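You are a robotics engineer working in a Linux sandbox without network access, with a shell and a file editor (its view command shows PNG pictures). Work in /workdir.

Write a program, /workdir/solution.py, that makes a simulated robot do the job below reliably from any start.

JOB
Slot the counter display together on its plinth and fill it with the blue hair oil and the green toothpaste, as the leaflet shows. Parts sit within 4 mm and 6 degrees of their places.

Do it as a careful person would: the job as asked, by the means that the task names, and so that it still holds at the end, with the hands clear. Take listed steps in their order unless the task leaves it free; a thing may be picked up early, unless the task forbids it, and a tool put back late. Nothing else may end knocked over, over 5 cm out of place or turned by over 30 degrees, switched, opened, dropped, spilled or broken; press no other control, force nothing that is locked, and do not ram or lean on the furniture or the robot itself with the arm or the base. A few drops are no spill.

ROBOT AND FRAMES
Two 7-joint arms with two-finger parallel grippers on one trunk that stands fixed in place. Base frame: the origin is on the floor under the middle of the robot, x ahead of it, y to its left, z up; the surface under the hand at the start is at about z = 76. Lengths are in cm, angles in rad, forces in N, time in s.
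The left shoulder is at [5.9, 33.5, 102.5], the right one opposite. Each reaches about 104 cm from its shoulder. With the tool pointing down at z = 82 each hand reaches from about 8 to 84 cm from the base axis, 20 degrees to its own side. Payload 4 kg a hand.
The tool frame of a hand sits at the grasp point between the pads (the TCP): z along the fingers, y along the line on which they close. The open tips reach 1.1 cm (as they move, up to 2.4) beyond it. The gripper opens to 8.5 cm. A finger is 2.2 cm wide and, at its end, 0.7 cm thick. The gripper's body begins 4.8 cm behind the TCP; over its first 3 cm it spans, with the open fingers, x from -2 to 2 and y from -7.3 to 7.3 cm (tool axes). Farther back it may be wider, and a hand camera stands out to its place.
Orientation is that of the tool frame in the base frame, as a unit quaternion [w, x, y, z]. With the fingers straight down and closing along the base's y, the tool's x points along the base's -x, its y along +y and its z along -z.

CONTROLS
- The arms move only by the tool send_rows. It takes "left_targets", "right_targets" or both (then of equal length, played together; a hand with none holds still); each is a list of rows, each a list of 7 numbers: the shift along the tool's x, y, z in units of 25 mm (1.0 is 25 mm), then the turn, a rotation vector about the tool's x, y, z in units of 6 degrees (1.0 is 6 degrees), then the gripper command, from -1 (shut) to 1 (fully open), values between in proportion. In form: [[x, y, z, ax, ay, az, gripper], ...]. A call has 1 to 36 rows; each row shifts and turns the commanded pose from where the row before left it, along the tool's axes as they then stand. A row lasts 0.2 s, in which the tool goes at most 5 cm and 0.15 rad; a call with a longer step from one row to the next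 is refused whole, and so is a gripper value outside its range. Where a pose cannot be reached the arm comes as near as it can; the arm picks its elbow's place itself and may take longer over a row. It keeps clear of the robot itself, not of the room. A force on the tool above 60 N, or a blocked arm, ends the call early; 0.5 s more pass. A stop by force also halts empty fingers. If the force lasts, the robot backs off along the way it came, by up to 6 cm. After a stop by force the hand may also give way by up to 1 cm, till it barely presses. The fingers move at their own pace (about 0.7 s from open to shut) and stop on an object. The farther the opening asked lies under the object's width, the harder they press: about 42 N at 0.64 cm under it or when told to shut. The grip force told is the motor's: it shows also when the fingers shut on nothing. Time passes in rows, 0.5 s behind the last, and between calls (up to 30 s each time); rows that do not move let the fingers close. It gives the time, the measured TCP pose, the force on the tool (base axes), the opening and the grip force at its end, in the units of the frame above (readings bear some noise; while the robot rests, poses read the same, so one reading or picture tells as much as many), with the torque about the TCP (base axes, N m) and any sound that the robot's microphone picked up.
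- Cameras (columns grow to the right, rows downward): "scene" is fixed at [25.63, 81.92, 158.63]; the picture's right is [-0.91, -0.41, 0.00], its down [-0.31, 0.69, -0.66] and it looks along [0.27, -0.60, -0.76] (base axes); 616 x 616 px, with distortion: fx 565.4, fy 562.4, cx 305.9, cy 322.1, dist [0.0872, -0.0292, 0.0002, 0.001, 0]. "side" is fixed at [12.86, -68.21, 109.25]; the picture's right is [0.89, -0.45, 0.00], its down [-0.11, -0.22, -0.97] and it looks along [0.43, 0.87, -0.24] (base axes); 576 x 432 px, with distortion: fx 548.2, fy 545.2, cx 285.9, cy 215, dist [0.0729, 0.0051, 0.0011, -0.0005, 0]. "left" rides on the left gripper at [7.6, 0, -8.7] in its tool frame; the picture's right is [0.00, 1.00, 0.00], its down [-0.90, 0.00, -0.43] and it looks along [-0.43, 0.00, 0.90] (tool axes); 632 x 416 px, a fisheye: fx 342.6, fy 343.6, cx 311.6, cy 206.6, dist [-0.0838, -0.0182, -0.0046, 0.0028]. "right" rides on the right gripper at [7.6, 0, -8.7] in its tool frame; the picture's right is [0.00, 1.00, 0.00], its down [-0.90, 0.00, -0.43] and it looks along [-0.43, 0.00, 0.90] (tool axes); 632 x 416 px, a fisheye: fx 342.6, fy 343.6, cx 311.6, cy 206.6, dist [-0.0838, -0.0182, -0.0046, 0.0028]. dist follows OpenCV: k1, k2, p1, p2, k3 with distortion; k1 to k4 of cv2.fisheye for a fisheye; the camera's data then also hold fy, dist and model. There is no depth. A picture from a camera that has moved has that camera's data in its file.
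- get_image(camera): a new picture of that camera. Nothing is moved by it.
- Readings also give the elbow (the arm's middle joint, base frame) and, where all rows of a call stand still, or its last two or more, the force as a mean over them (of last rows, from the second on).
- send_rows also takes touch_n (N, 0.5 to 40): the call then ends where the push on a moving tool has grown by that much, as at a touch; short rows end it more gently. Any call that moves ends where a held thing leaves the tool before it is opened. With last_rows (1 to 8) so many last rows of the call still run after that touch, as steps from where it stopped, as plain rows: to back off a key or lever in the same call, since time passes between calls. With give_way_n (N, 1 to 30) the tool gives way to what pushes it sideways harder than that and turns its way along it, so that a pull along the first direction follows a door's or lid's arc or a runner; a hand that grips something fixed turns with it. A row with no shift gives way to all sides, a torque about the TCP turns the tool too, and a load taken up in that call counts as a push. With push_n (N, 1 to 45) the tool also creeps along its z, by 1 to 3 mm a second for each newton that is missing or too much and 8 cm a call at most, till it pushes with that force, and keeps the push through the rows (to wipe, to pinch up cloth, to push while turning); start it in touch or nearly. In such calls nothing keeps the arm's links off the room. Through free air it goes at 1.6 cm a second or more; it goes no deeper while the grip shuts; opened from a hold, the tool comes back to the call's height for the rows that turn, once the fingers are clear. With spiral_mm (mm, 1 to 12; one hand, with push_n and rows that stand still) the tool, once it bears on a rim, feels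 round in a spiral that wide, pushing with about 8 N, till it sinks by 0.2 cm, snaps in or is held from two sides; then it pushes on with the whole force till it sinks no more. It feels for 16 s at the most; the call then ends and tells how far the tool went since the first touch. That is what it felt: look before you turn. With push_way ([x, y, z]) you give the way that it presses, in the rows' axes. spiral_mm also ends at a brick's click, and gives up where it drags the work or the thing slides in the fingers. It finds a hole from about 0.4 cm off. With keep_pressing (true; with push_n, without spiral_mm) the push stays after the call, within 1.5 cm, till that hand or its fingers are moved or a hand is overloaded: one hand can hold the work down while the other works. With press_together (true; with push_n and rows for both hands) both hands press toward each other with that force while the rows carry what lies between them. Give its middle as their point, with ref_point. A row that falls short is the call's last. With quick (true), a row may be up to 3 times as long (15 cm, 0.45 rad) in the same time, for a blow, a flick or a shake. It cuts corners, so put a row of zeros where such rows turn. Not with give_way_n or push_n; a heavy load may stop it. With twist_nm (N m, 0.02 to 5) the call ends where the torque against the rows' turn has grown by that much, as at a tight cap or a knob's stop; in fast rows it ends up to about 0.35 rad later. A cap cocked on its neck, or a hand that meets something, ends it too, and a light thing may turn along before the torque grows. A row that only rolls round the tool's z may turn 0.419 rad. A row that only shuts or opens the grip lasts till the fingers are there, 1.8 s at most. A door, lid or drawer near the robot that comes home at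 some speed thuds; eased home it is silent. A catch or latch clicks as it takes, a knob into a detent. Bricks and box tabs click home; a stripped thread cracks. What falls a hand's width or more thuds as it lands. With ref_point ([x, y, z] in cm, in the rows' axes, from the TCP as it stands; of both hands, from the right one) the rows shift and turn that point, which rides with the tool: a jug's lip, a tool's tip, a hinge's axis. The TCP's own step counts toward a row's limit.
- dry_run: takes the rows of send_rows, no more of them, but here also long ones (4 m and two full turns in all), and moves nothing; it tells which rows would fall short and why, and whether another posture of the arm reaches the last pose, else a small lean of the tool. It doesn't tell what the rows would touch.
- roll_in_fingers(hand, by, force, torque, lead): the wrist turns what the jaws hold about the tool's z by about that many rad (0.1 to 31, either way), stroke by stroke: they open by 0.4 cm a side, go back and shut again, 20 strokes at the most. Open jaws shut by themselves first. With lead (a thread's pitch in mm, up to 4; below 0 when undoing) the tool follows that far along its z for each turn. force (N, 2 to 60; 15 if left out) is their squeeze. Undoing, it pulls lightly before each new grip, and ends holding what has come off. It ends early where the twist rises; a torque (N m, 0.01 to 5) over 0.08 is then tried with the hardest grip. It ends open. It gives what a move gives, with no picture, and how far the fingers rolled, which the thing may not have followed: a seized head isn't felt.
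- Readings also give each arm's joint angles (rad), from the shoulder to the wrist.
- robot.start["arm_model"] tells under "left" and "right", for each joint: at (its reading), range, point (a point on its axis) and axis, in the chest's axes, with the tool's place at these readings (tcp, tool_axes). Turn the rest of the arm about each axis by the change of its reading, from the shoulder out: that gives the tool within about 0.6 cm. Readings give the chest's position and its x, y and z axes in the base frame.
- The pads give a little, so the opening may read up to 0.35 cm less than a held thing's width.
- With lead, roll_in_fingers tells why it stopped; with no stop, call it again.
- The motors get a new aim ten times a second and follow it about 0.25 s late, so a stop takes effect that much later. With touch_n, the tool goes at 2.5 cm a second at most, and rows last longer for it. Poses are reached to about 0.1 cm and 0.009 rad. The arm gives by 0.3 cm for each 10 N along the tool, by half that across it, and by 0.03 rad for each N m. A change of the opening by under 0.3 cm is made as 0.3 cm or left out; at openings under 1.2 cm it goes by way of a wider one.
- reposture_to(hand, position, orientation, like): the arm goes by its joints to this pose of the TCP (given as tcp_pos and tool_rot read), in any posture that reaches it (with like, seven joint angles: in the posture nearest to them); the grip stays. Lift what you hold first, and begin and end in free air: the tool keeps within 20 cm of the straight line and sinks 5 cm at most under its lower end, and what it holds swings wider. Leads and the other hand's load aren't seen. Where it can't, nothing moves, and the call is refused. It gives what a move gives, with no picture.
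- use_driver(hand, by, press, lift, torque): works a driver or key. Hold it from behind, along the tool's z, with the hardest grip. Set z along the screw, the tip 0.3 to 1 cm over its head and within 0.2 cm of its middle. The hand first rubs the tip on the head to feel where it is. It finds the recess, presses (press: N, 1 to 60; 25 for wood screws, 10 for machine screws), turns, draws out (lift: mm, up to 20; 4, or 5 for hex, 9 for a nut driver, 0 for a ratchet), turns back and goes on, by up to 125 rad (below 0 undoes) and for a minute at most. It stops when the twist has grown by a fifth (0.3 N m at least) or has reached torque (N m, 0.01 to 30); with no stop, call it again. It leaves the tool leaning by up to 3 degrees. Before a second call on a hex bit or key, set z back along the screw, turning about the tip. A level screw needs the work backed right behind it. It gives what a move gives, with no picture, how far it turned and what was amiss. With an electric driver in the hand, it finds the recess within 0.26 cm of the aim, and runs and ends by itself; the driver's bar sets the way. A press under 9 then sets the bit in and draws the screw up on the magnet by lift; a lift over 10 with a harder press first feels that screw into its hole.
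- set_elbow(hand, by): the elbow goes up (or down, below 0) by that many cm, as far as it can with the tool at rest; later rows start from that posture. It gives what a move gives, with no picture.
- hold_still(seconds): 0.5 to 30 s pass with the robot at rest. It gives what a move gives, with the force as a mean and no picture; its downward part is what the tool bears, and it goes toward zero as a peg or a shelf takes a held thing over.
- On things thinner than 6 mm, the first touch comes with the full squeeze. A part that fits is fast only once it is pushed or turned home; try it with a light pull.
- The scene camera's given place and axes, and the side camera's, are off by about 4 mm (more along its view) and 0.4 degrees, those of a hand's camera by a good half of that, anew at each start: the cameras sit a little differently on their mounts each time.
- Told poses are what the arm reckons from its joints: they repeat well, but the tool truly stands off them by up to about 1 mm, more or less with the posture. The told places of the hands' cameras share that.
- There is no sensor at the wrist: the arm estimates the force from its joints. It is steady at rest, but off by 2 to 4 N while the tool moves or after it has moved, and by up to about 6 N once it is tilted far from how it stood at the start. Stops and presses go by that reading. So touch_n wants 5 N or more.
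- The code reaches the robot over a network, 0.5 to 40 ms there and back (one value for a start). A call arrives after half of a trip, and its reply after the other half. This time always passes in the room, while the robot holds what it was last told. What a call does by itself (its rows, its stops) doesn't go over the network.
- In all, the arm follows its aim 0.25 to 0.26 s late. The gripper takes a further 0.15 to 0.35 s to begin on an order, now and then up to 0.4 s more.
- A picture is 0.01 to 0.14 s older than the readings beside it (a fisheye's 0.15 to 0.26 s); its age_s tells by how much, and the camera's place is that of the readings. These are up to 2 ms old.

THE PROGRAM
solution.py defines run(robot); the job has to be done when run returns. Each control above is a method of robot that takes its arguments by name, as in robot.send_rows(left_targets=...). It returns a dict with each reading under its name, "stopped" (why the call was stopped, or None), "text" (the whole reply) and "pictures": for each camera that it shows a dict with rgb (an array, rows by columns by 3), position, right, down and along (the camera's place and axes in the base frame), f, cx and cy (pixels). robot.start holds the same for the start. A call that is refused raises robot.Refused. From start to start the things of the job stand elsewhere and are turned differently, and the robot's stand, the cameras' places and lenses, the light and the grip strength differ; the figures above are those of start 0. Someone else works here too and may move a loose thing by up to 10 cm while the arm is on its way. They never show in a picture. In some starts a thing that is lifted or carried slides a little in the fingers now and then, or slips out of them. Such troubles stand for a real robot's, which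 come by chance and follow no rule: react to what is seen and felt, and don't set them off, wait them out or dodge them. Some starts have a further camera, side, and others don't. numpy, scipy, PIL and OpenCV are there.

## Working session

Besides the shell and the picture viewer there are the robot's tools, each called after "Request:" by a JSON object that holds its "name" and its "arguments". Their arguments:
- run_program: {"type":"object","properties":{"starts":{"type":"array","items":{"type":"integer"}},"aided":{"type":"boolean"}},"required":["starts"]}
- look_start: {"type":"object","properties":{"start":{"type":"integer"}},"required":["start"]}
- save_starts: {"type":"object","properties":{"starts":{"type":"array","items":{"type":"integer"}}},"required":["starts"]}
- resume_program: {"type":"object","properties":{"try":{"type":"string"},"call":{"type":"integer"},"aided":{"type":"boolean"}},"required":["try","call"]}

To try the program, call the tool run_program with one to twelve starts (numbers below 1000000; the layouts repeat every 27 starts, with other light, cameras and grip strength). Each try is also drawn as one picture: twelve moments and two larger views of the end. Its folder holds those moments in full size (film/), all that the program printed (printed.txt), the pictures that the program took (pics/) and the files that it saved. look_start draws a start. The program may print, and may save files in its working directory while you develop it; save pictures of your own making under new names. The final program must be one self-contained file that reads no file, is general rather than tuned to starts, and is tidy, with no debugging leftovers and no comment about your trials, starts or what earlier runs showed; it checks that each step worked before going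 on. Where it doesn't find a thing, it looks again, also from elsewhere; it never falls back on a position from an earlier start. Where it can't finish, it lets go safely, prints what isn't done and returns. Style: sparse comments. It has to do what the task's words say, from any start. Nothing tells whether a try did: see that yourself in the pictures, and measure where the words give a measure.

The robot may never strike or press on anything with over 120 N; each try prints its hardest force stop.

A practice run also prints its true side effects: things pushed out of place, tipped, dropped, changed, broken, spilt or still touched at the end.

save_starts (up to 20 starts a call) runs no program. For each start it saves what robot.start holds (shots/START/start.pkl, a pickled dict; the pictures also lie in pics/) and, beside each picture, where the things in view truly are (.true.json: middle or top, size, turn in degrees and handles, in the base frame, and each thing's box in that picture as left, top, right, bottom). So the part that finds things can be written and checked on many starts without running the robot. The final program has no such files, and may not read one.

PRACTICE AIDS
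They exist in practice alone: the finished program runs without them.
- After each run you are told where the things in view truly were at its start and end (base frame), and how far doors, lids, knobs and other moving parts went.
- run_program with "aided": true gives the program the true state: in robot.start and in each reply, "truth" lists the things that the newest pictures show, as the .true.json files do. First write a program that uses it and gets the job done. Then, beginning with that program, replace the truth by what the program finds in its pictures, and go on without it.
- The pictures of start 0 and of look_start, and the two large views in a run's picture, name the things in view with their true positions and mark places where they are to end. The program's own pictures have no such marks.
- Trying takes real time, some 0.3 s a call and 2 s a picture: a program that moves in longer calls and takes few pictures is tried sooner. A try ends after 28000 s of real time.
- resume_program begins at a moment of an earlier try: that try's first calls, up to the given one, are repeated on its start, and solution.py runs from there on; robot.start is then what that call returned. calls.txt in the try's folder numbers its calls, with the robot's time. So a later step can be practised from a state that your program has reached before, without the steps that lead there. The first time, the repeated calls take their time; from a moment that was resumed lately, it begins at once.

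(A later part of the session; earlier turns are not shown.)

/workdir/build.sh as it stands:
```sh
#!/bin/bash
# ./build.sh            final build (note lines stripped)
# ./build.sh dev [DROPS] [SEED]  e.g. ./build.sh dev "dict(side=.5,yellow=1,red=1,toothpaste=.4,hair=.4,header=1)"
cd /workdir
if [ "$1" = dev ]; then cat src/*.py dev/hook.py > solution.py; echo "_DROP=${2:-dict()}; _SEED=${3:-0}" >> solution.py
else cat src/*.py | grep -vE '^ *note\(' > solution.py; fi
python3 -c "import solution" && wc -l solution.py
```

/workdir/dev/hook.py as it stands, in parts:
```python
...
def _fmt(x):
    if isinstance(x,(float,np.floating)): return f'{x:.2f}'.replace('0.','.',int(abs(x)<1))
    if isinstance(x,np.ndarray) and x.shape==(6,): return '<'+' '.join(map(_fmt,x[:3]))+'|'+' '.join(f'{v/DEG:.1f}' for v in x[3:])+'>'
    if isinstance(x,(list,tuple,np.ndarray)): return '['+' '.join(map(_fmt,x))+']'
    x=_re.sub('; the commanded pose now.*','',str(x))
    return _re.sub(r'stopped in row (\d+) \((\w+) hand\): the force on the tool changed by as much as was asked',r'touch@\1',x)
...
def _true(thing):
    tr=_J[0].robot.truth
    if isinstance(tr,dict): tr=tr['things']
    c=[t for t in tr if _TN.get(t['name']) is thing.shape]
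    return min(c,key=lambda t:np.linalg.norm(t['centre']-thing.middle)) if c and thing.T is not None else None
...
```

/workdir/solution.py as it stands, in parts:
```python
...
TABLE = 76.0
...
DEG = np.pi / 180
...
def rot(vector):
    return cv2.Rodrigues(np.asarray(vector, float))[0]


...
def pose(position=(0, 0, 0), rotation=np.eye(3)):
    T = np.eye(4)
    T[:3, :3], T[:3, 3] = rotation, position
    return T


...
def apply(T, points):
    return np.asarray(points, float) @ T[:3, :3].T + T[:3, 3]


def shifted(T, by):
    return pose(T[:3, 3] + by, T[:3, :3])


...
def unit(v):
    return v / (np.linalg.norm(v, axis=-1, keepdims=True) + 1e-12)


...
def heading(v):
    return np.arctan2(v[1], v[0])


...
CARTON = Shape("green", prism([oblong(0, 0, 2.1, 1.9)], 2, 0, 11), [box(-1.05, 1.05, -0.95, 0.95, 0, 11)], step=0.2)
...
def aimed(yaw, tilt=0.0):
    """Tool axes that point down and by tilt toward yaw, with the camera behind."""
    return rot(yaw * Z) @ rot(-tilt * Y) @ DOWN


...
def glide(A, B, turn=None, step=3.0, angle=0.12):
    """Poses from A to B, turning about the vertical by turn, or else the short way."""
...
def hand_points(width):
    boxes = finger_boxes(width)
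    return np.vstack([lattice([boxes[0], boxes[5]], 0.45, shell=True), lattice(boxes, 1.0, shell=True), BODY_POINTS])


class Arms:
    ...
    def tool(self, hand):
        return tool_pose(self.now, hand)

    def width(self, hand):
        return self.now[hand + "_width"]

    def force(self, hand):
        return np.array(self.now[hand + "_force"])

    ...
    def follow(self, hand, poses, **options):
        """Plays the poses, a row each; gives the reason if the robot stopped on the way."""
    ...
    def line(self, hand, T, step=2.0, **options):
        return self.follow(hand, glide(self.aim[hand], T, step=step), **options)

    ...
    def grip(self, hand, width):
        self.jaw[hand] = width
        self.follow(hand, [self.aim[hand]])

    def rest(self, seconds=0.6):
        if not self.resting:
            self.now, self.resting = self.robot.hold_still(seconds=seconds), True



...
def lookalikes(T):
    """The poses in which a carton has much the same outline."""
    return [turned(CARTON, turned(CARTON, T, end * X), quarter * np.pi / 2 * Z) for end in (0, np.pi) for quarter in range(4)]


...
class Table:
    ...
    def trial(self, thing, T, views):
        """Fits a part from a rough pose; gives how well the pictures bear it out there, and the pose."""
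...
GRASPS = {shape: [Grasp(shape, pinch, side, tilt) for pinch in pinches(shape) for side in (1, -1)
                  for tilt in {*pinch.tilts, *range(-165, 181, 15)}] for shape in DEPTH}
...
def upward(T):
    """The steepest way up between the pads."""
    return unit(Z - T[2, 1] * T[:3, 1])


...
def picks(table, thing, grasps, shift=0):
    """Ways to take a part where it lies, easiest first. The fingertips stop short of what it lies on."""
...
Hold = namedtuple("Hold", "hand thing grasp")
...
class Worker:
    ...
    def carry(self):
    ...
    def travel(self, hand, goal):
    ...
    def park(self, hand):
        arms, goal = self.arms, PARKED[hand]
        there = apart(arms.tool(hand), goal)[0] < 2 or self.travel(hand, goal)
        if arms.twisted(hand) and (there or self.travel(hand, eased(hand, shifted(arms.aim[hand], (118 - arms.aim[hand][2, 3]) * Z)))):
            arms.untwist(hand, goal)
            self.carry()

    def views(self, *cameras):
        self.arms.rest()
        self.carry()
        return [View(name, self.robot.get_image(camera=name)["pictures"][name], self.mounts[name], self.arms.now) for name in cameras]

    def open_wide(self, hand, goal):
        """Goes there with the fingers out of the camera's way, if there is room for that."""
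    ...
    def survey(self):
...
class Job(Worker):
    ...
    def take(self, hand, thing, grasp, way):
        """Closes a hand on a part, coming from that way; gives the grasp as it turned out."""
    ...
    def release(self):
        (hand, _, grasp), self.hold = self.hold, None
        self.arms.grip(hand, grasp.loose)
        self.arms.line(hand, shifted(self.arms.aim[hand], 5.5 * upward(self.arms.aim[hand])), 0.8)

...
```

```bash
cd /workdir && cat dev/replay.py; cat dev/lg.py; ls runs/017_start20/*.pkl runs/017_start17/*.pkl; python3 dev/lg.py 17_20 560 760 | grep -v " dry " | cut -c1-190 | tail -32
```

```text
exec(open('/workdir/dev/common.py').read())
import os
class Done(Exception): pass
@lru_cache(1)
def loadcalls(run):
    run,_,st=str(run).partition('_')
    run=glob.glob(f'/workdir/runs/{int(run):03d}_start'+(st or '*'))[0]
    calls=pickle.load(open(run+'/calls.pkl','rb'))
    fs=sorted(glob.glob(run+'/pics/*.png'),key=lambda f:int(os.path.basename(f).split('_')[0]))
    by={}
    for f in fs: by.setdefault(os.path.basename(f)[:-4].split('_')[1],[]).append(f)
    for name,k,d in calls:
        for cam,p in (d or {}).get('pictures',{}).items():
            p['file']=by[cam].pop(0); p['rgb']=np.array(Image.open(p['file']).convert('RGB'))
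    return calls
class Replay:
    class Refused(Exception): pass
    def __init__(s,run,on_note=None):
        s.calls=loadcalls(run); s.start=s.calls[0][2]; s.i=1; s.on_note=on_note or (lambda *a:None)
    def __getattr__(s,name):
        def call(**k):
            while s.i<len(s.calls) and s.calls[s.i][0]=='dry_run' and name!='dry_run': s.i+=1
            if s.i>=len(s.calls): raise Done('end')
            n,kk,d=s.calls[s.i]
            if n!=name:
                if name=='dry_run': return {'text':'ok'}
                raise Done(f'diverged at {s.i}: {name} vs {n}')
            s.i+=1
            if d is None: raise s.Refused()
            return d
        return call
def replay(run,on_note=None,quiet=False):
    r=Replay(run); job=Job(r)
    def _note(*a,thing=None,views=None):
        if not quiet: print(r.i-1,*a)
        if on_note: on_note(job,r.i-1,a,thing,views)
    globals()['note']=_note
    try: job.work()
    except (Done,Trouble) as e: print('->',repr(e))
    return job
def allviews(run,job,lo=0,hi=1e9):
    out={}
    for i,(n,k,d) in enumerate(loadcalls(run)):
        if d and 'left_tcp_pos' in d: now=d
        if lo<=i<=hi:
            for cam,p in (d or {}).get('pictures',{}).items(): out[i if i else cam]=View(cam,p,job.mounts[cam],now)
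    return out
def state(run,n):
    """Table + views as saved at call n."""
    r,_,st=str(run).partition('_'); d=glob.glob(f'/workdir/runs/{int(r):03d}_start'+(st or '*'))[0]
    s=pickle.load(open(f'{d}/state_{n}.pkl','rb')); calls=loadcalls(run); tb=Table()
    for t,T in zip(tb.scene,s['T']): t.T=T
    tb.clutter=[Thing('c',Bulk(*b),T) for b,T in s['clutter']]; tb.placed={tb.scene[i]:v for i,v in s['placed'].items()}
    mounts={n:Unknown(T,np.repeat([.25,.005],3)) for n,T in s['mounts'].items()}
    nows=[];num=[];k=0
    for name,_,c in calls:
        if c and 'left_tcp_pos' in c: now=c
        k+=name!='start' and c is not None
        nows.append(now); num.append(k)
    def view(i,cam=None):
        if cam is None: i=num.index(i); cam,=calls[i][2]['pictures']
        v=View(cam,calls[i][2]['pictures'][cam],mounts[cam],nows[i]); v.n=num[i]; v.now=nows[i]; v.truth=calls[i][2].get('truth'); return v
    s.update(tb=tb,view=view,calls=calls,views=[view(*v) for v in s['views']],thing=None if s['thing'] is None else tb.scene[s['thing']],
        pics=[(num[i],*c[2]['pictures']) for i,c in enumerate(calls) if c[0]=='get_image'])
    return s
def things_of(v): return [t for t in (v.truth['things'] if isinstance(v.truth,dict) else v.truth) or [] if t['name'] in NAMES]
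#!/usr/bin/env python3
"""lg RUN lo hi [all]: compact log"""
import sys,re,glob
r,_,st=sys.argv[1].partition('_'); lo,hi=map(int,sys.argv[2:4]); full=len(sys.argv)>4
for l in open(glob.glob(f'/workdir/runs/{int(r):03d}_start{st}')[0]+'/log.txt'):
    m=re.match(r'\[(\d+) t\d+ p\d+\] (.*)',l)
    if not m: print(l.rstrip()[:150]) if lo<=n<=hi and full else None; continue
    n,t=int(m[1]),m[2].strip()
    if not lo<=n<=hi: continue
    if not full:
        if re.match('bearers|watch|seated|before grip None|entry 0|SOUND',t): continue
        if t.startswith('confirm') and float(t.split()[-2])>=.6: continue
    for a,b in (('toothpaste ',''),('hair oil ',''),('(1 is at the shoulder); ',''),('hand would fall short: ',''),('the ',''),('stopped in row','row')): t=t.replace(a,b)
    t=re.sub(r'(?<=\d)\.0+\b','',re.sub(r'(?<!\d)-?\.00','0',t))
    if t.startswith('loose'): t=re.sub(r'\[([. 0-9]{25,})\]',lambda m:'top'+str(sorted(m[1].split())[::-1][:3]).replace("'",''),t)
    t=re.sub(r'row \d+(, \d+)+','rows',t)
    print(n,t[:95 if t.startswith('dry') else 230])
runs/017_start17/calls.pkl
runs/017_start17/state_232.pkl
runs/017_start17/state_249.pkl
runs/017_start17/state_432.pkl
runs/017_start17/state_450.pkl
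runs/017_start17/state_539.pkl
runs/017_start17/state_557.pkl
runs/017_start17/state_732.pkl
runs/017_start17/state_752.pkl
runs/017_start17/state_759.pkl
runs/017_start17/state_776.pkl
runs/017_start17/state_783.pkl
runs/017_start20/calls.pkl
runs/017_start20/state_185.pkl
runs/017_start20/state_202.pkl
runs/017_start20/state_330.pkl
runs/017_start20/state_349.pkl
runs/017_start20/state_370.pkl
runs/017_start20/state_387.pkl
runs/017_start20/state_445.pkl
runs/017_start20/state_464.pkl
runs/017_start20/state_546.pkl
runs/017_start20/state_564.pkl
runs/017_start20/state_587.pkl
runs/017_start20/state_605.pkl
runs/017_start20/state_619.pkl
runs/017_start20/state_637.pkl
runs/017_start20/state_660.pkl
560 spot [76 -4 77]
564 spot [76 -4 77]
564 loose [76 -4 77] [.69] [.86 .86 .86] | T 77.1 -3.9 77 y-170 t90 d[.22 .18 -.15] -20.3 myt90
564 print [.59 1.13 .48 .97] | T 77.1 -3.9 77 y-170 t90 d[.22 .18 -.15] -20.3 myt90
564 print [1.16 .56 .97 .48] | T 77.1 -3.9 77 y-170 t90 d[.22 .18 -.15] -20.3 myt90
586 dragged right [0 -7.88 0] [.10 6 8.80] None
587 TROUBLE no arm can bring carton to its place
601 spot [76.50 -5 76.50]
605 spot [76.50 -5 76.50]
605 loose [76.50 -5 76.50] [.74] [.87 .86 .86] | T 77.1 -5 76.9 y-83 t90 d[.05 .11 -.05] -18.1 myt89
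605 print [1.02 1.78 .86 1.24] | T 77.1 -5 76.9 y-83 t90 d[.05 .11 -.05] -0.8 myt89
605 print [1.81 .99 1.24 .86] | T 77.1 -5 76.9 y-83 t90 d[.05 .11 -.05] -0.8 myt89
619 TROUBLE no arm can bring carton to its place
632 spot [76.50 -5 76.50]
637 spot [76.50 -5 76.50]
637 loose [76.50 -5 76.50] [.74] [.82 .82 .82] | T 77.1 -5 76.9 y-83 t90 d[.08 .03 -.07] -10.4 myt89
637 print [1.72 .84 1.23 .75] | T 77.1 -5 76.9 y-83 t90 d[.08 .03 -.07] -0.5 myt89
637 print [1.72 .84 1.23 .75] | T 77.1 -5 76.9 y-83 t90 d[.08 .03 -.07] -0.5 myt89
659 dragged right [0 -3.94 0] [1.90 1.10 1.10] None
660 TROUBLE no arm can bring carton to its place
660 STOP 3 times
660 Traceback (most recent call last):
663 FINAL [[.09 0] [.09 0] [.08 0] [.05 0] [.16 1] [.09 0] [.18 1] [.06 0]]
663 END real 1019.33 cpu 198.74
```

```bash
cd /workdir && cat > dev/exp_drag.py <<'E'

def _work(s):
    tb,arms=s.table,s.arms; s.survey(); th=tb.cartons[2]; hand='right'
    s.park('left')
    for p in picks(tb,th,[g for g in GRASPS[CARTON] if g.seats and g.T[2,2]>-.72]):
        if p.hand==hand and s.open_wide(hand,shifted(p.T,5.5*upward(p.T))): break
    s.hold=Hold(hand,th,s.take(hand,th,p.grasp,upward(p.T))); tb.homes[th][0].members.pop(th)
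    arms.line(hand,shifted(arms.aim[hand],6*Z),1); s.carry()
    spot=tb.kits[3].stand.T[:3,3]+[14,-6,1.0]
    flat=pose(spot,rot(np.pi/2*X))@pose(-CARTON.middle)
    for T in sorted(lookalikes(flat),key=lambda T:(T@s.hold.grasp.T)[2,2]):
        if s.travel(hand,shifted(T@s.hold.grasp.T,5*Z)): break
    arms.line(hand,shifted(arms.aim[hand],-5.3*Z),.25,touch_n=6); s.carry(); s.release()
    def see(tag):
        v=s.views(hand,*s.fixed); t=_true(th)
        if t: th.T=shifted(th.T,t['centre']-th.middle)
        w,_=tb.trial(th,th.T,v); print(tag,t and (t['centre'],t['yaw'],t['tilt']),_fmt(w),_fmt(heading(th.T[:3,2])/DEG))
        th.T=min(lookalikes(th.T),key=lambda T:-T[2,1]-T[1,2])
    see('laid')
    def press(shift,tilt,yaw,back,n):
        shift=np.array([*shift,0.]); top=th.middle+Z-back*unit(shift)
        T=pose(top,aimed(yaw*DEG,0)); T[:3,:3]=rot(-tilt*DEG*Y)@T[:3,:3]
        pts=apply(T,hand_points(0)); low=pts[pts[:,2]<pts[:,2].min()+.02].mean(0); T=shifted(T,top-low)
        arms.grip(hand,0)
        if not s.travel(hand,shifted(T,3*Z)): return print('no way')
        arms.line(hand,shifted(T,-.5*Z),.3,touch_n=6); f=arms.force(hand); a=arms.aim[hand]
        arms.follow(hand,[a]*6+glide(a,shifted(a,shift),step=.4),push_n=n,push_way=(-T[2,:3]).tolist())
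        tag=f'press {shift} t{tilt} y{yaw} b{back} n{n} f{f} {arms.force(hand)} {_fmt(arms.tool(hand)[:3,3]-T[:3,3])} {arms.now["stopped"]}'
        arms.aim[hand]=arms.tool(hand); arms.line(hand,shifted(arms.tool(hand),7*Z),1); arms.grip(hand,8.5); see(tag)
    press((0,4),0,0,0,8); press((0,-4),30,0,0,8); press((3,0),0,0,0,8); press((-3,0),30,0,0,8); press((3,0),30,0,.6,8); press((-3,0),30,0,.6,8)
    def sweep(shift,tilt,yaw):
        shift=np.array([*shift,0.]); way=unit(shift); hull=apply(th.T,CARTON.hull)
        p=th.middle+(((hull-th.middle)@way).min()-1.8)*way; p[2]=TABLE+.35
        T=pose(p,rot(-tilt*DEG*Y)@aimed(yaw*DEG,0))
        pts=apply(T,hand_points(0)); low=pts[pts[:,2]<pts[:,2].min()+.02].mean(0); T=shifted(T,p-low)
        arms.grip(hand,0)
        if not s.travel(hand,shifted(T,4*Z)): return print('no way')
        arms.line(hand,T,.3,touch_n=6); arms.line(hand,shifted(T,shift+way),.4,touch_n=10)
        tag=f'sweep {shift} t{tilt} y{yaw} {arms.force(hand)} {_fmt(arms.now["stopped"])}'
        arms.line(hand,shifted(arms.tool(hand),-1.5*way),1); arms.line(hand,shifted(arms.tool(hand),8*Z),1); arms.grip(hand,8.5); see(tag)
    sweep((4,0),10,0); sweep((-4,0),25,0)
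    for lean in (10,20):
        a=unit(th.T[:3,2]*[1,1,0]); R=rot(-lean*DEG*a)@aimed(heading(-a),0); w=2*np.cos(lean*DEG)+2*np.sin(lean*DEG)
        T=pose(th.middle,R); T=T@pose(-(TABLE+.1-min(apply(T,hand_points(k))[:,2].min() for k in (2,round(w+.7,1))))/-R[2,2]*Z)
        arms.grip(hand,w+.7)
        if not s.travel(hand,T@pose(-5*Z)): print('no way'); continue
        arms.line(hand,T,.4,touch_n=8); out=[]
        for j in (w-.25,w-.6,1.65,1.65):
            arms.grip(hand,max(j,1.65)); arms.rest(1); out.append((arms.width(hand),arms.now[hand+'_grasp_force']))
        arms.line(hand,shifted(T,3*Z),.5); arms.rest(2); out.append((arms.width(hand),arms.now[hand+'_grasp_force'])); print('lean',lean,out)
        arms.line(hand,T,.4,touch_n=8); arms.grip(hand,w+.7); arms.line(hand,T@pose(-8*Z),1); arms.grip(hand,8.5); see('after')
Job.work=_work
E
./build.sh dev && cat dev/exp_drag.py >> solution.py
```

```text
1970 solution.py
```

Request:
{"name": "run_program", "arguments": {"starts": [45,0], "aided": true}}

```text
start 45: the program ran to its end; ended at 131 s after 71 calls; force stops 0; side effects: none; picture: runs/021_start45/film.png
truly, at the start (base frame, cm): display plinth middle [45.4, 21.8, 77.1], turned -172.0 degrees; blue side panel middle [47.3, 49.3, 84.8], turned -77.0 degrees; blue side panel middle [49.1, 41.5, 84.8], turned -77.0 degrees; red shelf middle [36.0, -5.6, 77.8], turned -90.0 degrees; yellow shelf middle [43.6, -5.7, 77.8], turned -90.0 degrees; header card middle [34.7, 45.5, 80.2], turned -87.0 degrees; blue hair oil bottle middle [54.6, -1.6, 81.8], turned -95.0 degrees; green toothpaste carton middle [60.6, -2.1, 82.1], turned -95.0 degrees; blue hair oil bottle middle [54.2, -6.3, 81.8], turned -95.0 degrees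; green toothpaste carton middle [60.2, -6.9, 82.1], turned -95.0 degrees; blue hair oil bottle middle [53.8, -11.1, 81.8], turned -95.0 degrees; green toothpaste carton middle [59.8, -11.6, 82.1], turned -95.0 degrees; blue hair oil bottle middle [53.4, -15.9, 81.8], turned -95.0 degrees; green toothpaste carton middle [59.3, -16.4, 82.1], turned -95.0 degrees; blue hair oil bottle middle [53.0, -20.7, 81.8], turned -95.0 degrees; green toothpaste carton middle [58.9, -21.2, 82.1], turned -95.0 degrees
truly, at the end (base frame, cm): display plinth middle [45.4, 21.8, 77.1], turned -172.0 degrees; blue side panel middle [47.3, 49.3, 84.8], turned -77.0 degrees; blue side panel middle [49.1, 41.5, 84.8], turned -77.0 degrees; red shelf middle [36.0, -5.6, 77.8], turned -90.0 degrees; yellow shelf middle [43.6, -5.7, 77.8], turned -90.0 degrees; header card middle [34.7, 45.5, 80.2], turned -87.0 degrees; blue hair oil bottle middle [54.6, -1.6, 81.8], turned -95.0 degrees; green toothpaste carton middle [60.6, -2.1, 82.1], turned -95.0 degrees; blue hair oil bottle middle [54.2, -6.3, 81.8], turned -95.0 degrees; green toothpaste carton middle [60.2, -6.9, 82.1], turned -95.0 degrees; blue hair oil bottle middle [53.8, -11.1, 81.8], turned -95.0 degrees; green toothpaste carton middle [59.8, -11.7, 82.1], turned -95.0 degrees; blue hair oil bottle middle [53.4, -15.9, 81.8], turned -95.0 degrees; green toothpaste carton middle [59.3, -16.4, 82.1], turned -95.0 degrees; blue hair oil bottle middle [53.0, -20.7, 81.8], turned -95.0 degrees; green toothpaste carton middle [58.9, -21.2, 82.1], turned -95.0 degrees
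laid ([59.8, -11.7, 82.1], -95.0, 0) .90 .75
no way
no way
no way
no way
no way
no way
no way
no way
no way
no way
placed 0 worst

start 0: the program ran to its end; ended at 168 s after 95 calls; force stops 0; side effects: none; picture: runs/021_start0/film.png
truly, at the start (base frame, cm): display plinth middle [48.3, 18.1, 77.1], turned 161.0 degrees; blue side panel middle [54.1, 48.0, 84.8], turned -102.0 degrees; blue side panel middle [52.4, 40.2, 84.8], turned -102.0 degrees; red shelf middle [41.9, -12.6, 77.8], turned -82.0 degrees; yellow shelf middle [49.4, -11.5, 77.8], turned -82.0 degrees; header card middle [36.5, 47.8, 80.2], turned -96.0 degrees; blue hair oil bottle middle [62.2, -2.2, 81.8], turned -101.0 degrees; green toothpaste carton middle [68.1, -3.4, 82.1], turned -101.0 degrees; blue hair oil bottle middle [61.3, -6.9, 81.8], turned -101.0 degrees; green toothpaste carton middle [67.2, -8.1, 82.1], turned -101.0 degrees; blue hair oil bottle middle [60.4, -11.6, 81.8], turned -101.0 degrees; green toothpaste carton middle [66.3, -12.8, 82.1], turned -101.0 degrees; blue hair oil bottle middle [59.4, -16.3, 81.8], turned -101.0 degrees; green toothpaste carton middle [65.3, -17.5, 82.1], turned -101.0 degrees; blue hair oil bottle middle [58.5, -21.0, 81.8], turned -101.0 degrees; green toothpaste carton middle [64.4, -22.2, 82.1], turned -101.0 degrees
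truly, at the end (base frame, cm): display plinth middle [48.3, 18.1, 77.1], turned 161.0 degrees; blue side panel middle [54.1, 48.0, 84.8], turned -102.0 degrees; blue side panel middle [52.4, 40.2, 84.8], turned -102.0 degrees; red shelf middle [40.5, -11.9, 77.8], turned -88.0 degrees; yellow shelf middle [48.0, -11.6, 77.8], turned -89.0 degrees; header card middle [36.5, 47.8, 80.2], turned -96.0 degrees; blue hair oil bottle middle [61.3, -2.0, 81.8], turned -111.0 degrees; green toothpaste carton middle [66.9, -4.1, 82.1], turned -111.0 degrees; blue hair oil bottle middle [59.5, -6.5, 81.8], turned -111.0 degrees; green toothpaste carton middle [65.1, -8.6, 82.1], turned -111.0 degrees; blue hair oil bottle middle [57.8, -11.0, 81.8], turned -111.0 degrees; green toothpaste carton middle [73.5, -18.3, 76.9], turned 178.0 degrees; blue hair oil bottle middle [56.2, -15.5, 81.8], turned -110.0 degrees; green toothpaste carton middle [61.8, -17.7, 82.1], turned -110.0 degrees; blue hair oil bottle middle [54.5, -20.0, 81.8], turned -111.0 degrees; green toothpaste carton middle [60.1, -22.1, 82.1], turned -110.0 degrees
laid ([77.3, -18.3, 76.9], -180.0, 90) .91 -89.54
no way
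no way
no way
no way
no way
no way
sweep [4. 0. 0.] t10 y0 [-1.9  0.7 -0.9] touch@7 ([77.3, -18.3, 76.9], -180.0, 90) .95 90.55
sweep [-4.  0.  0.] t25 y0 [0.2 0.7 0.8] None ([73.5, -18.3, 76.9], 178.0, 90) .92 88.32
no way
no way
placed 0 worst
```

```bash
cd /workdir && python3 dev/lg.py 21_0 50 100 all | cut -c1-200 | tail -22; python3 dev/lg.py 21_45 50 100 all | cut -c1-200 | tail -22 | head -14
```

```text
51 gripped 2.09 10.90 [-.40 .20 1.10] | T 66.3 -12.8 82.1 y-101 t0 d[-.02 .01 .02] -0.1
62 travel right [77.33 -18.38 83.39] no clear way
63 travel right [77.07 -18.38 83.61] no clear way
64 travel right [77.33 -18.38 83.39] no clear way
65 travel right [77.07 -18.38 83.61] no clear way
66 travel right [76.47 -18.38 83.61] no clear way
67 travel right [77.67 -18.38 83.61] no clear way
92 travel right [72.40 -18.23 83.72] no clear way
93 travel right [71.10 -18.19 83.78] no clear way
95 FINAL []
95 END real 138.40 cpu 36.26
51 gripped 2.09 6.80 [1.10 -.20 1.80] | T 59.8 -11.7 82.1 y-95 t0 d[-.02 -.07 .04] -0.1
52 travel right [70.79 -22.23 82.78] no clear way
52 travel right [70.79 -12.78 82.78] no clear way
52 travel right [70.05 -22.23 82.04] no clear way
52 travel right [71.53 -22.23 82.04] no clear way
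52 travel right [71.53 -12.78 82.04] no clear way
52 travel right [70.05 -12.78 82.04] no clear way
52 travel right [70.79 -22.23 81.30] no clear way
52 travel right [70.79 -12.78 81.30] no clear way
60 travel right [59.89 -11.81 88.48] no clear way
61 travel right [59.64 -11.81 88.71] no clear way
62 travel right [59.89 -11.81 88.48] no clear way
63 travel right [59.64 -11.81 88.71] no clear way
64 travel right [59.04 -11.81 88.71] no clear way
```

```bash
cd /workdir && python3 - <<'E'
s=open('dev/exp_drag.py').read()
s=s.replace("spot=tb.kits[3].stand.T[:3,3]+[14,-6,1.0]","spot=tb.kits[3].stand.T[:3,3]+[17,-8,1.0] if tb.plinth.T[0,3]<50 else tb.plinth.T[:3,3]+[-1,0,3.2]")
s=s.replace("""    for T in sorted(lookalikes(flat),key=lambda T:(T@s.hold.grasp.T)[2,2]):
        if s.travel(hand,shifted(T@s.hold.grasp.T,5*Z)): break
""","""    for T in sorted(lookalikes(flat),key=lambda T:(T@s.hold.grasp.T)[2,2]):
        if s.travel(hand,shifted(T@s.hold.grasp.T,5*Z)): break
    else: return print('not laid')
""")
s=s.replace("press((0,4),0,0,0,8); press((0,-4),30,0,0,8); press((3,0),0,0,0,8); press((-3,0),30,0,0,8); press((3,0),30,0,.6,8); press((-3,0),30,0,.6,8)",
"press((0,4),0,180,0,8); press((0,-4),30,180,0,8); press((-3,0),0,180,0,8); press((3,0),30,180,0,8); press((-3,0),30,180,.6,8); press((3,0),20,-90,.6,8)")
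s=s.replace("sweep((4,0),10,0); sweep((-4,0),25,0)","sweep((-3,0),25,180); sweep((3,0),10,180)")
s=s.replace("R=rot(-lean*DEG*a)@aimed(heading(-a),0)","a=a*np.sign(a[1]); R=rot(-lean*DEG*a)@aimed(heading(-a),0)")
open('dev/exp_drag.py','w').write(s)
E
./build.sh dev && cat dev/exp_drag.py >> solution.py
```

```text
1970 solution.py
```

Request:
{"name": "run_program", "arguments": {"starts": [45,42], "aided": true}}

```text
start 45: the program ran to its end; ended at 138 s after 68 calls; force stops 0; side effects: none; picture: runs/022_start45/film.png
truly, at the start (base frame, cm): display plinth middle [45.4, 21.8, 77.1], turned -172.0 degrees; blue side panel middle [47.3, 49.3, 84.8], turned -77.0 degrees; blue side panel middle [49.1, 41.5, 84.8], turned -77.0 degrees; red shelf middle [36.0, -5.6, 77.8], turned -90.0 degrees; yellow shelf middle [43.6, -5.7, 77.8], turned -90.0 degrees; header card middle [34.7, 45.5, 80.2], turned -87.0 degrees; blue hair oil bottle middle [54.6, -1.6, 81.8], turned -95.0 degrees; green toothpaste carton middle [60.6, -2.1, 82.1], turned -95.0 degrees; blue hair oil bottle middle [54.2, -6.3, 81.8], turned -95.0 degrees; green toothpaste carton middle [60.2, -6.9, 82.1], turned -95.0 degrees; blue hair oil bottle middle [53.8, -11.1, 81.8], turned -95.0 degrees; green toothpaste carton middle [59.8, -11.6, 82.1], turned -95.0 degrees; blue hair oil bottle middle [53.4, -15.9, 81.8], turned -95.0 degrees; green toothpaste carton middle [59.3, -16.4, 82.1], turned -95.0 degrees; blue hair oil bottle middle [53.0, -20.7, 81.8], turned -95.0 degrees; green toothpaste carton middle [58.9, -21.2, 82.1], turned -95.0 degrees
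truly, at the end (base frame, cm): display plinth middle [45.4, 21.8, 77.1], turned -172.0 degrees; blue side panel middle [47.3, 49.3, 84.8], turned -77.0 degrees; blue side panel middle [49.1, 41.5, 84.8], turned -77.0 degrees; red shelf middle [36.0, -5.6, 77.8], turned -90.0 degrees; yellow shelf middle [43.6, -5.7, 77.8], turned -90.0 degrees; header card middle [34.7, 45.5, 80.2], turned -87.0 degrees; blue hair oil bottle middle [54.6, -1.6, 81.8], turned -95.0 degrees; green toothpaste carton middle [60.6, -2.1, 82.1], turned -95.0 degrees; blue hair oil bottle middle [54.2, -6.3, 81.8], turned -95.0 degrees; green toothpaste carton middle [60.2, -6.9, 82.1], turned -95.0 degrees; blue hair oil bottle middle [53.8, -11.1, 81.8], turned -95.0 degrees; green toothpaste carton middle [59.7, -11.7, 82.1], turned -95.0 degrees; blue hair oil bottle middle [53.4, -15.9, 81.8], turned -95.0 degrees; green toothpaste carton middle [59.3, -16.4, 82.1], turned -95.0 degrees; blue hair oil bottle middle [53.0, -20.7, 81.8], turned -95.0 degrees; green toothpaste carton middle [58.9, -21.2, 82.1], turned -95.0 degrees
not laid
placed 0 worst

start 42: the program ran to its end; ended at 284 s after 177 calls; force stops 0; side effects: none; picture: runs/022_start42/film.png
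truly, at the start (base frame, cm): display plinth middle [58.3, 20.4, 77.1], turned -79.0 degrees; blue side panel middle [57.4, 53.9, 84.8], turned -67.0 degrees; blue side panel middle [60.6, 46.5, 84.8], turned -67.0 degrees; red shelf middle [47.4, -9.6, 77.8], turned -83.0 degrees; yellow shelf middle [54.9, -8.6, 77.8], turned -83.0 degrees; header card middle [41.8, 45.4, 80.2], turned -95.0 degrees; blue hair oil bottle middle [63.8, 1.2, 81.8], turned -88.0 degrees; green toothpaste carton middle [69.8, 1.5, 82.1], turned -88.0 degrees; blue hair oil bottle middle [64.0, -3.6, 81.8], turned -88.0 degrees; green toothpaste carton middle [70.0, -3.3, 82.1], turned -88.0 degrees; blue hair oil bottle middle [64.2, -8.4, 81.8], turned -88.0 degrees; green toothpaste carton middle [70.2, -8.1, 82.1], turned -88.0 degrees; blue hair oil bottle middle [64.4, -13.2, 81.8], turned -88.0 degrees; green toothpaste carton middle [70.4, -12.9, 82.1], turned -88.0 degrees; blue hair oil bottle middle [64.6, -18.0, 81.8], turned -88.0 degrees; green toothpaste carton middle [70.6, -17.7, 82.1], turned -88.0 degrees
truly, at the end (base frame, cm): display plinth middle [58.3, 20.4, 77.1], turned -79.0 degrees; blue side panel middle [57.4, 53.9, 84.8], turned -67.0 degrees; blue side panel middle [60.6, 46.5, 84.8], turned -67.0 degrees; red shelf middle [47.4, -9.6, 77.8], turned -83.0 degrees; yellow shelf middle [54.9, -8.6, 77.8], turned -83.0 degrees; header card middle [41.8, 45.4, 80.2], turned -95.0 degrees; blue hair oil bottle middle [63.8, 1.2, 81.8], turned -88.0 degrees; green toothpaste carton middle [69.8, 1.5, 82.1], turned -88.0 degrees; blue hair oil bottle middle [64.0, -3.6, 81.8], turned -88.0 degrees; green toothpaste carton middle [70.0, -3.3, 82.1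], turned -88.0 degrees; blue hair oil bottle middle [64.2, -8.4, 81.8], turned -88.0 degrees; green toothpaste carton middle [63.5, 17.3, 79.1], turned -180.0 degrees; blue hair oil bottle middle [64.4, -13.2, 81.8], turned -88.0 degrees; green toothpaste carton middle [70.4, -12.9, 82.1], turned -88.0 degrees; blue hair oil bottle middle [64.6, -18.0, 81.8], turned -88.0 degrees; green toothpaste carton middle [70.6, -17.7, 82.1], turned -88.0 degrees
laid ([57.4, 20.5, 79.1], 179.0, 90) .89 -91.36
no way
press [ 0. -4.  0.] t30 y180 b0 n8 f[-0.6  0.6  2.5] [-0.4  4.7  8. ] [.02 -3.62 -.05] None ([57.5, 16.8, 79.1], 178.0, 90) .73 88.17
no way
press [3. 0. 0.] t30 y180 b0 n8 f[-0.3  0.9  3.2] [-6.4 -0.2  8.6] [2.87 .09 -.11] None ([60.1, 17.0, 79.1], -180.0, 90) .66 90.24
press [-3.  0.  0.] t30 y180 b0.6 n8 f[-0.3  0.1  2.8] [2.6 0.8 7.5] [-2.64 -.02 -.10] None ([57.4, 16.9, 79.1], -179.0, 90) .92 91.17
press [3. 0. 0.] t20 y-90 b0.6 n8 f[-0.5  0.7  3.2] [-5.3  0.3 10.3] [2.74 .24 -.20] None ([59.9, 17.3, 79.1], -176.0, 90) .88 93.86
sweep [-3.  0.  0.] t25 y180 [-0.5  1.   1.9] touch@6 ([59.9, 17.3, 79.1], -176.0, 90) .95 94.03
sweep [3. 0. 0.] t10 y180 [ 0.2 -0.3  3.8] touch@9 ([62.2, 17.4, 79.1], -179.0, 90) .86 90.60
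lean 10 [(2.07, 5.6), (2.04, 18.3), (2.04, 24.9), (2.04, 25.2), (2.04, 24.4)]
after ([62.7, 17.3, 79.1], -179.0, 90) .90 90.57
lean 20 [(2.27, 0.1), (2.24, 11.8), (2.16, 25.2), (2.16, 25.1), (2.16, 24.8)]
after ([63.5, 17.3, 79.1], -180.0, 90) .85 90.22
placed 0 worst
```

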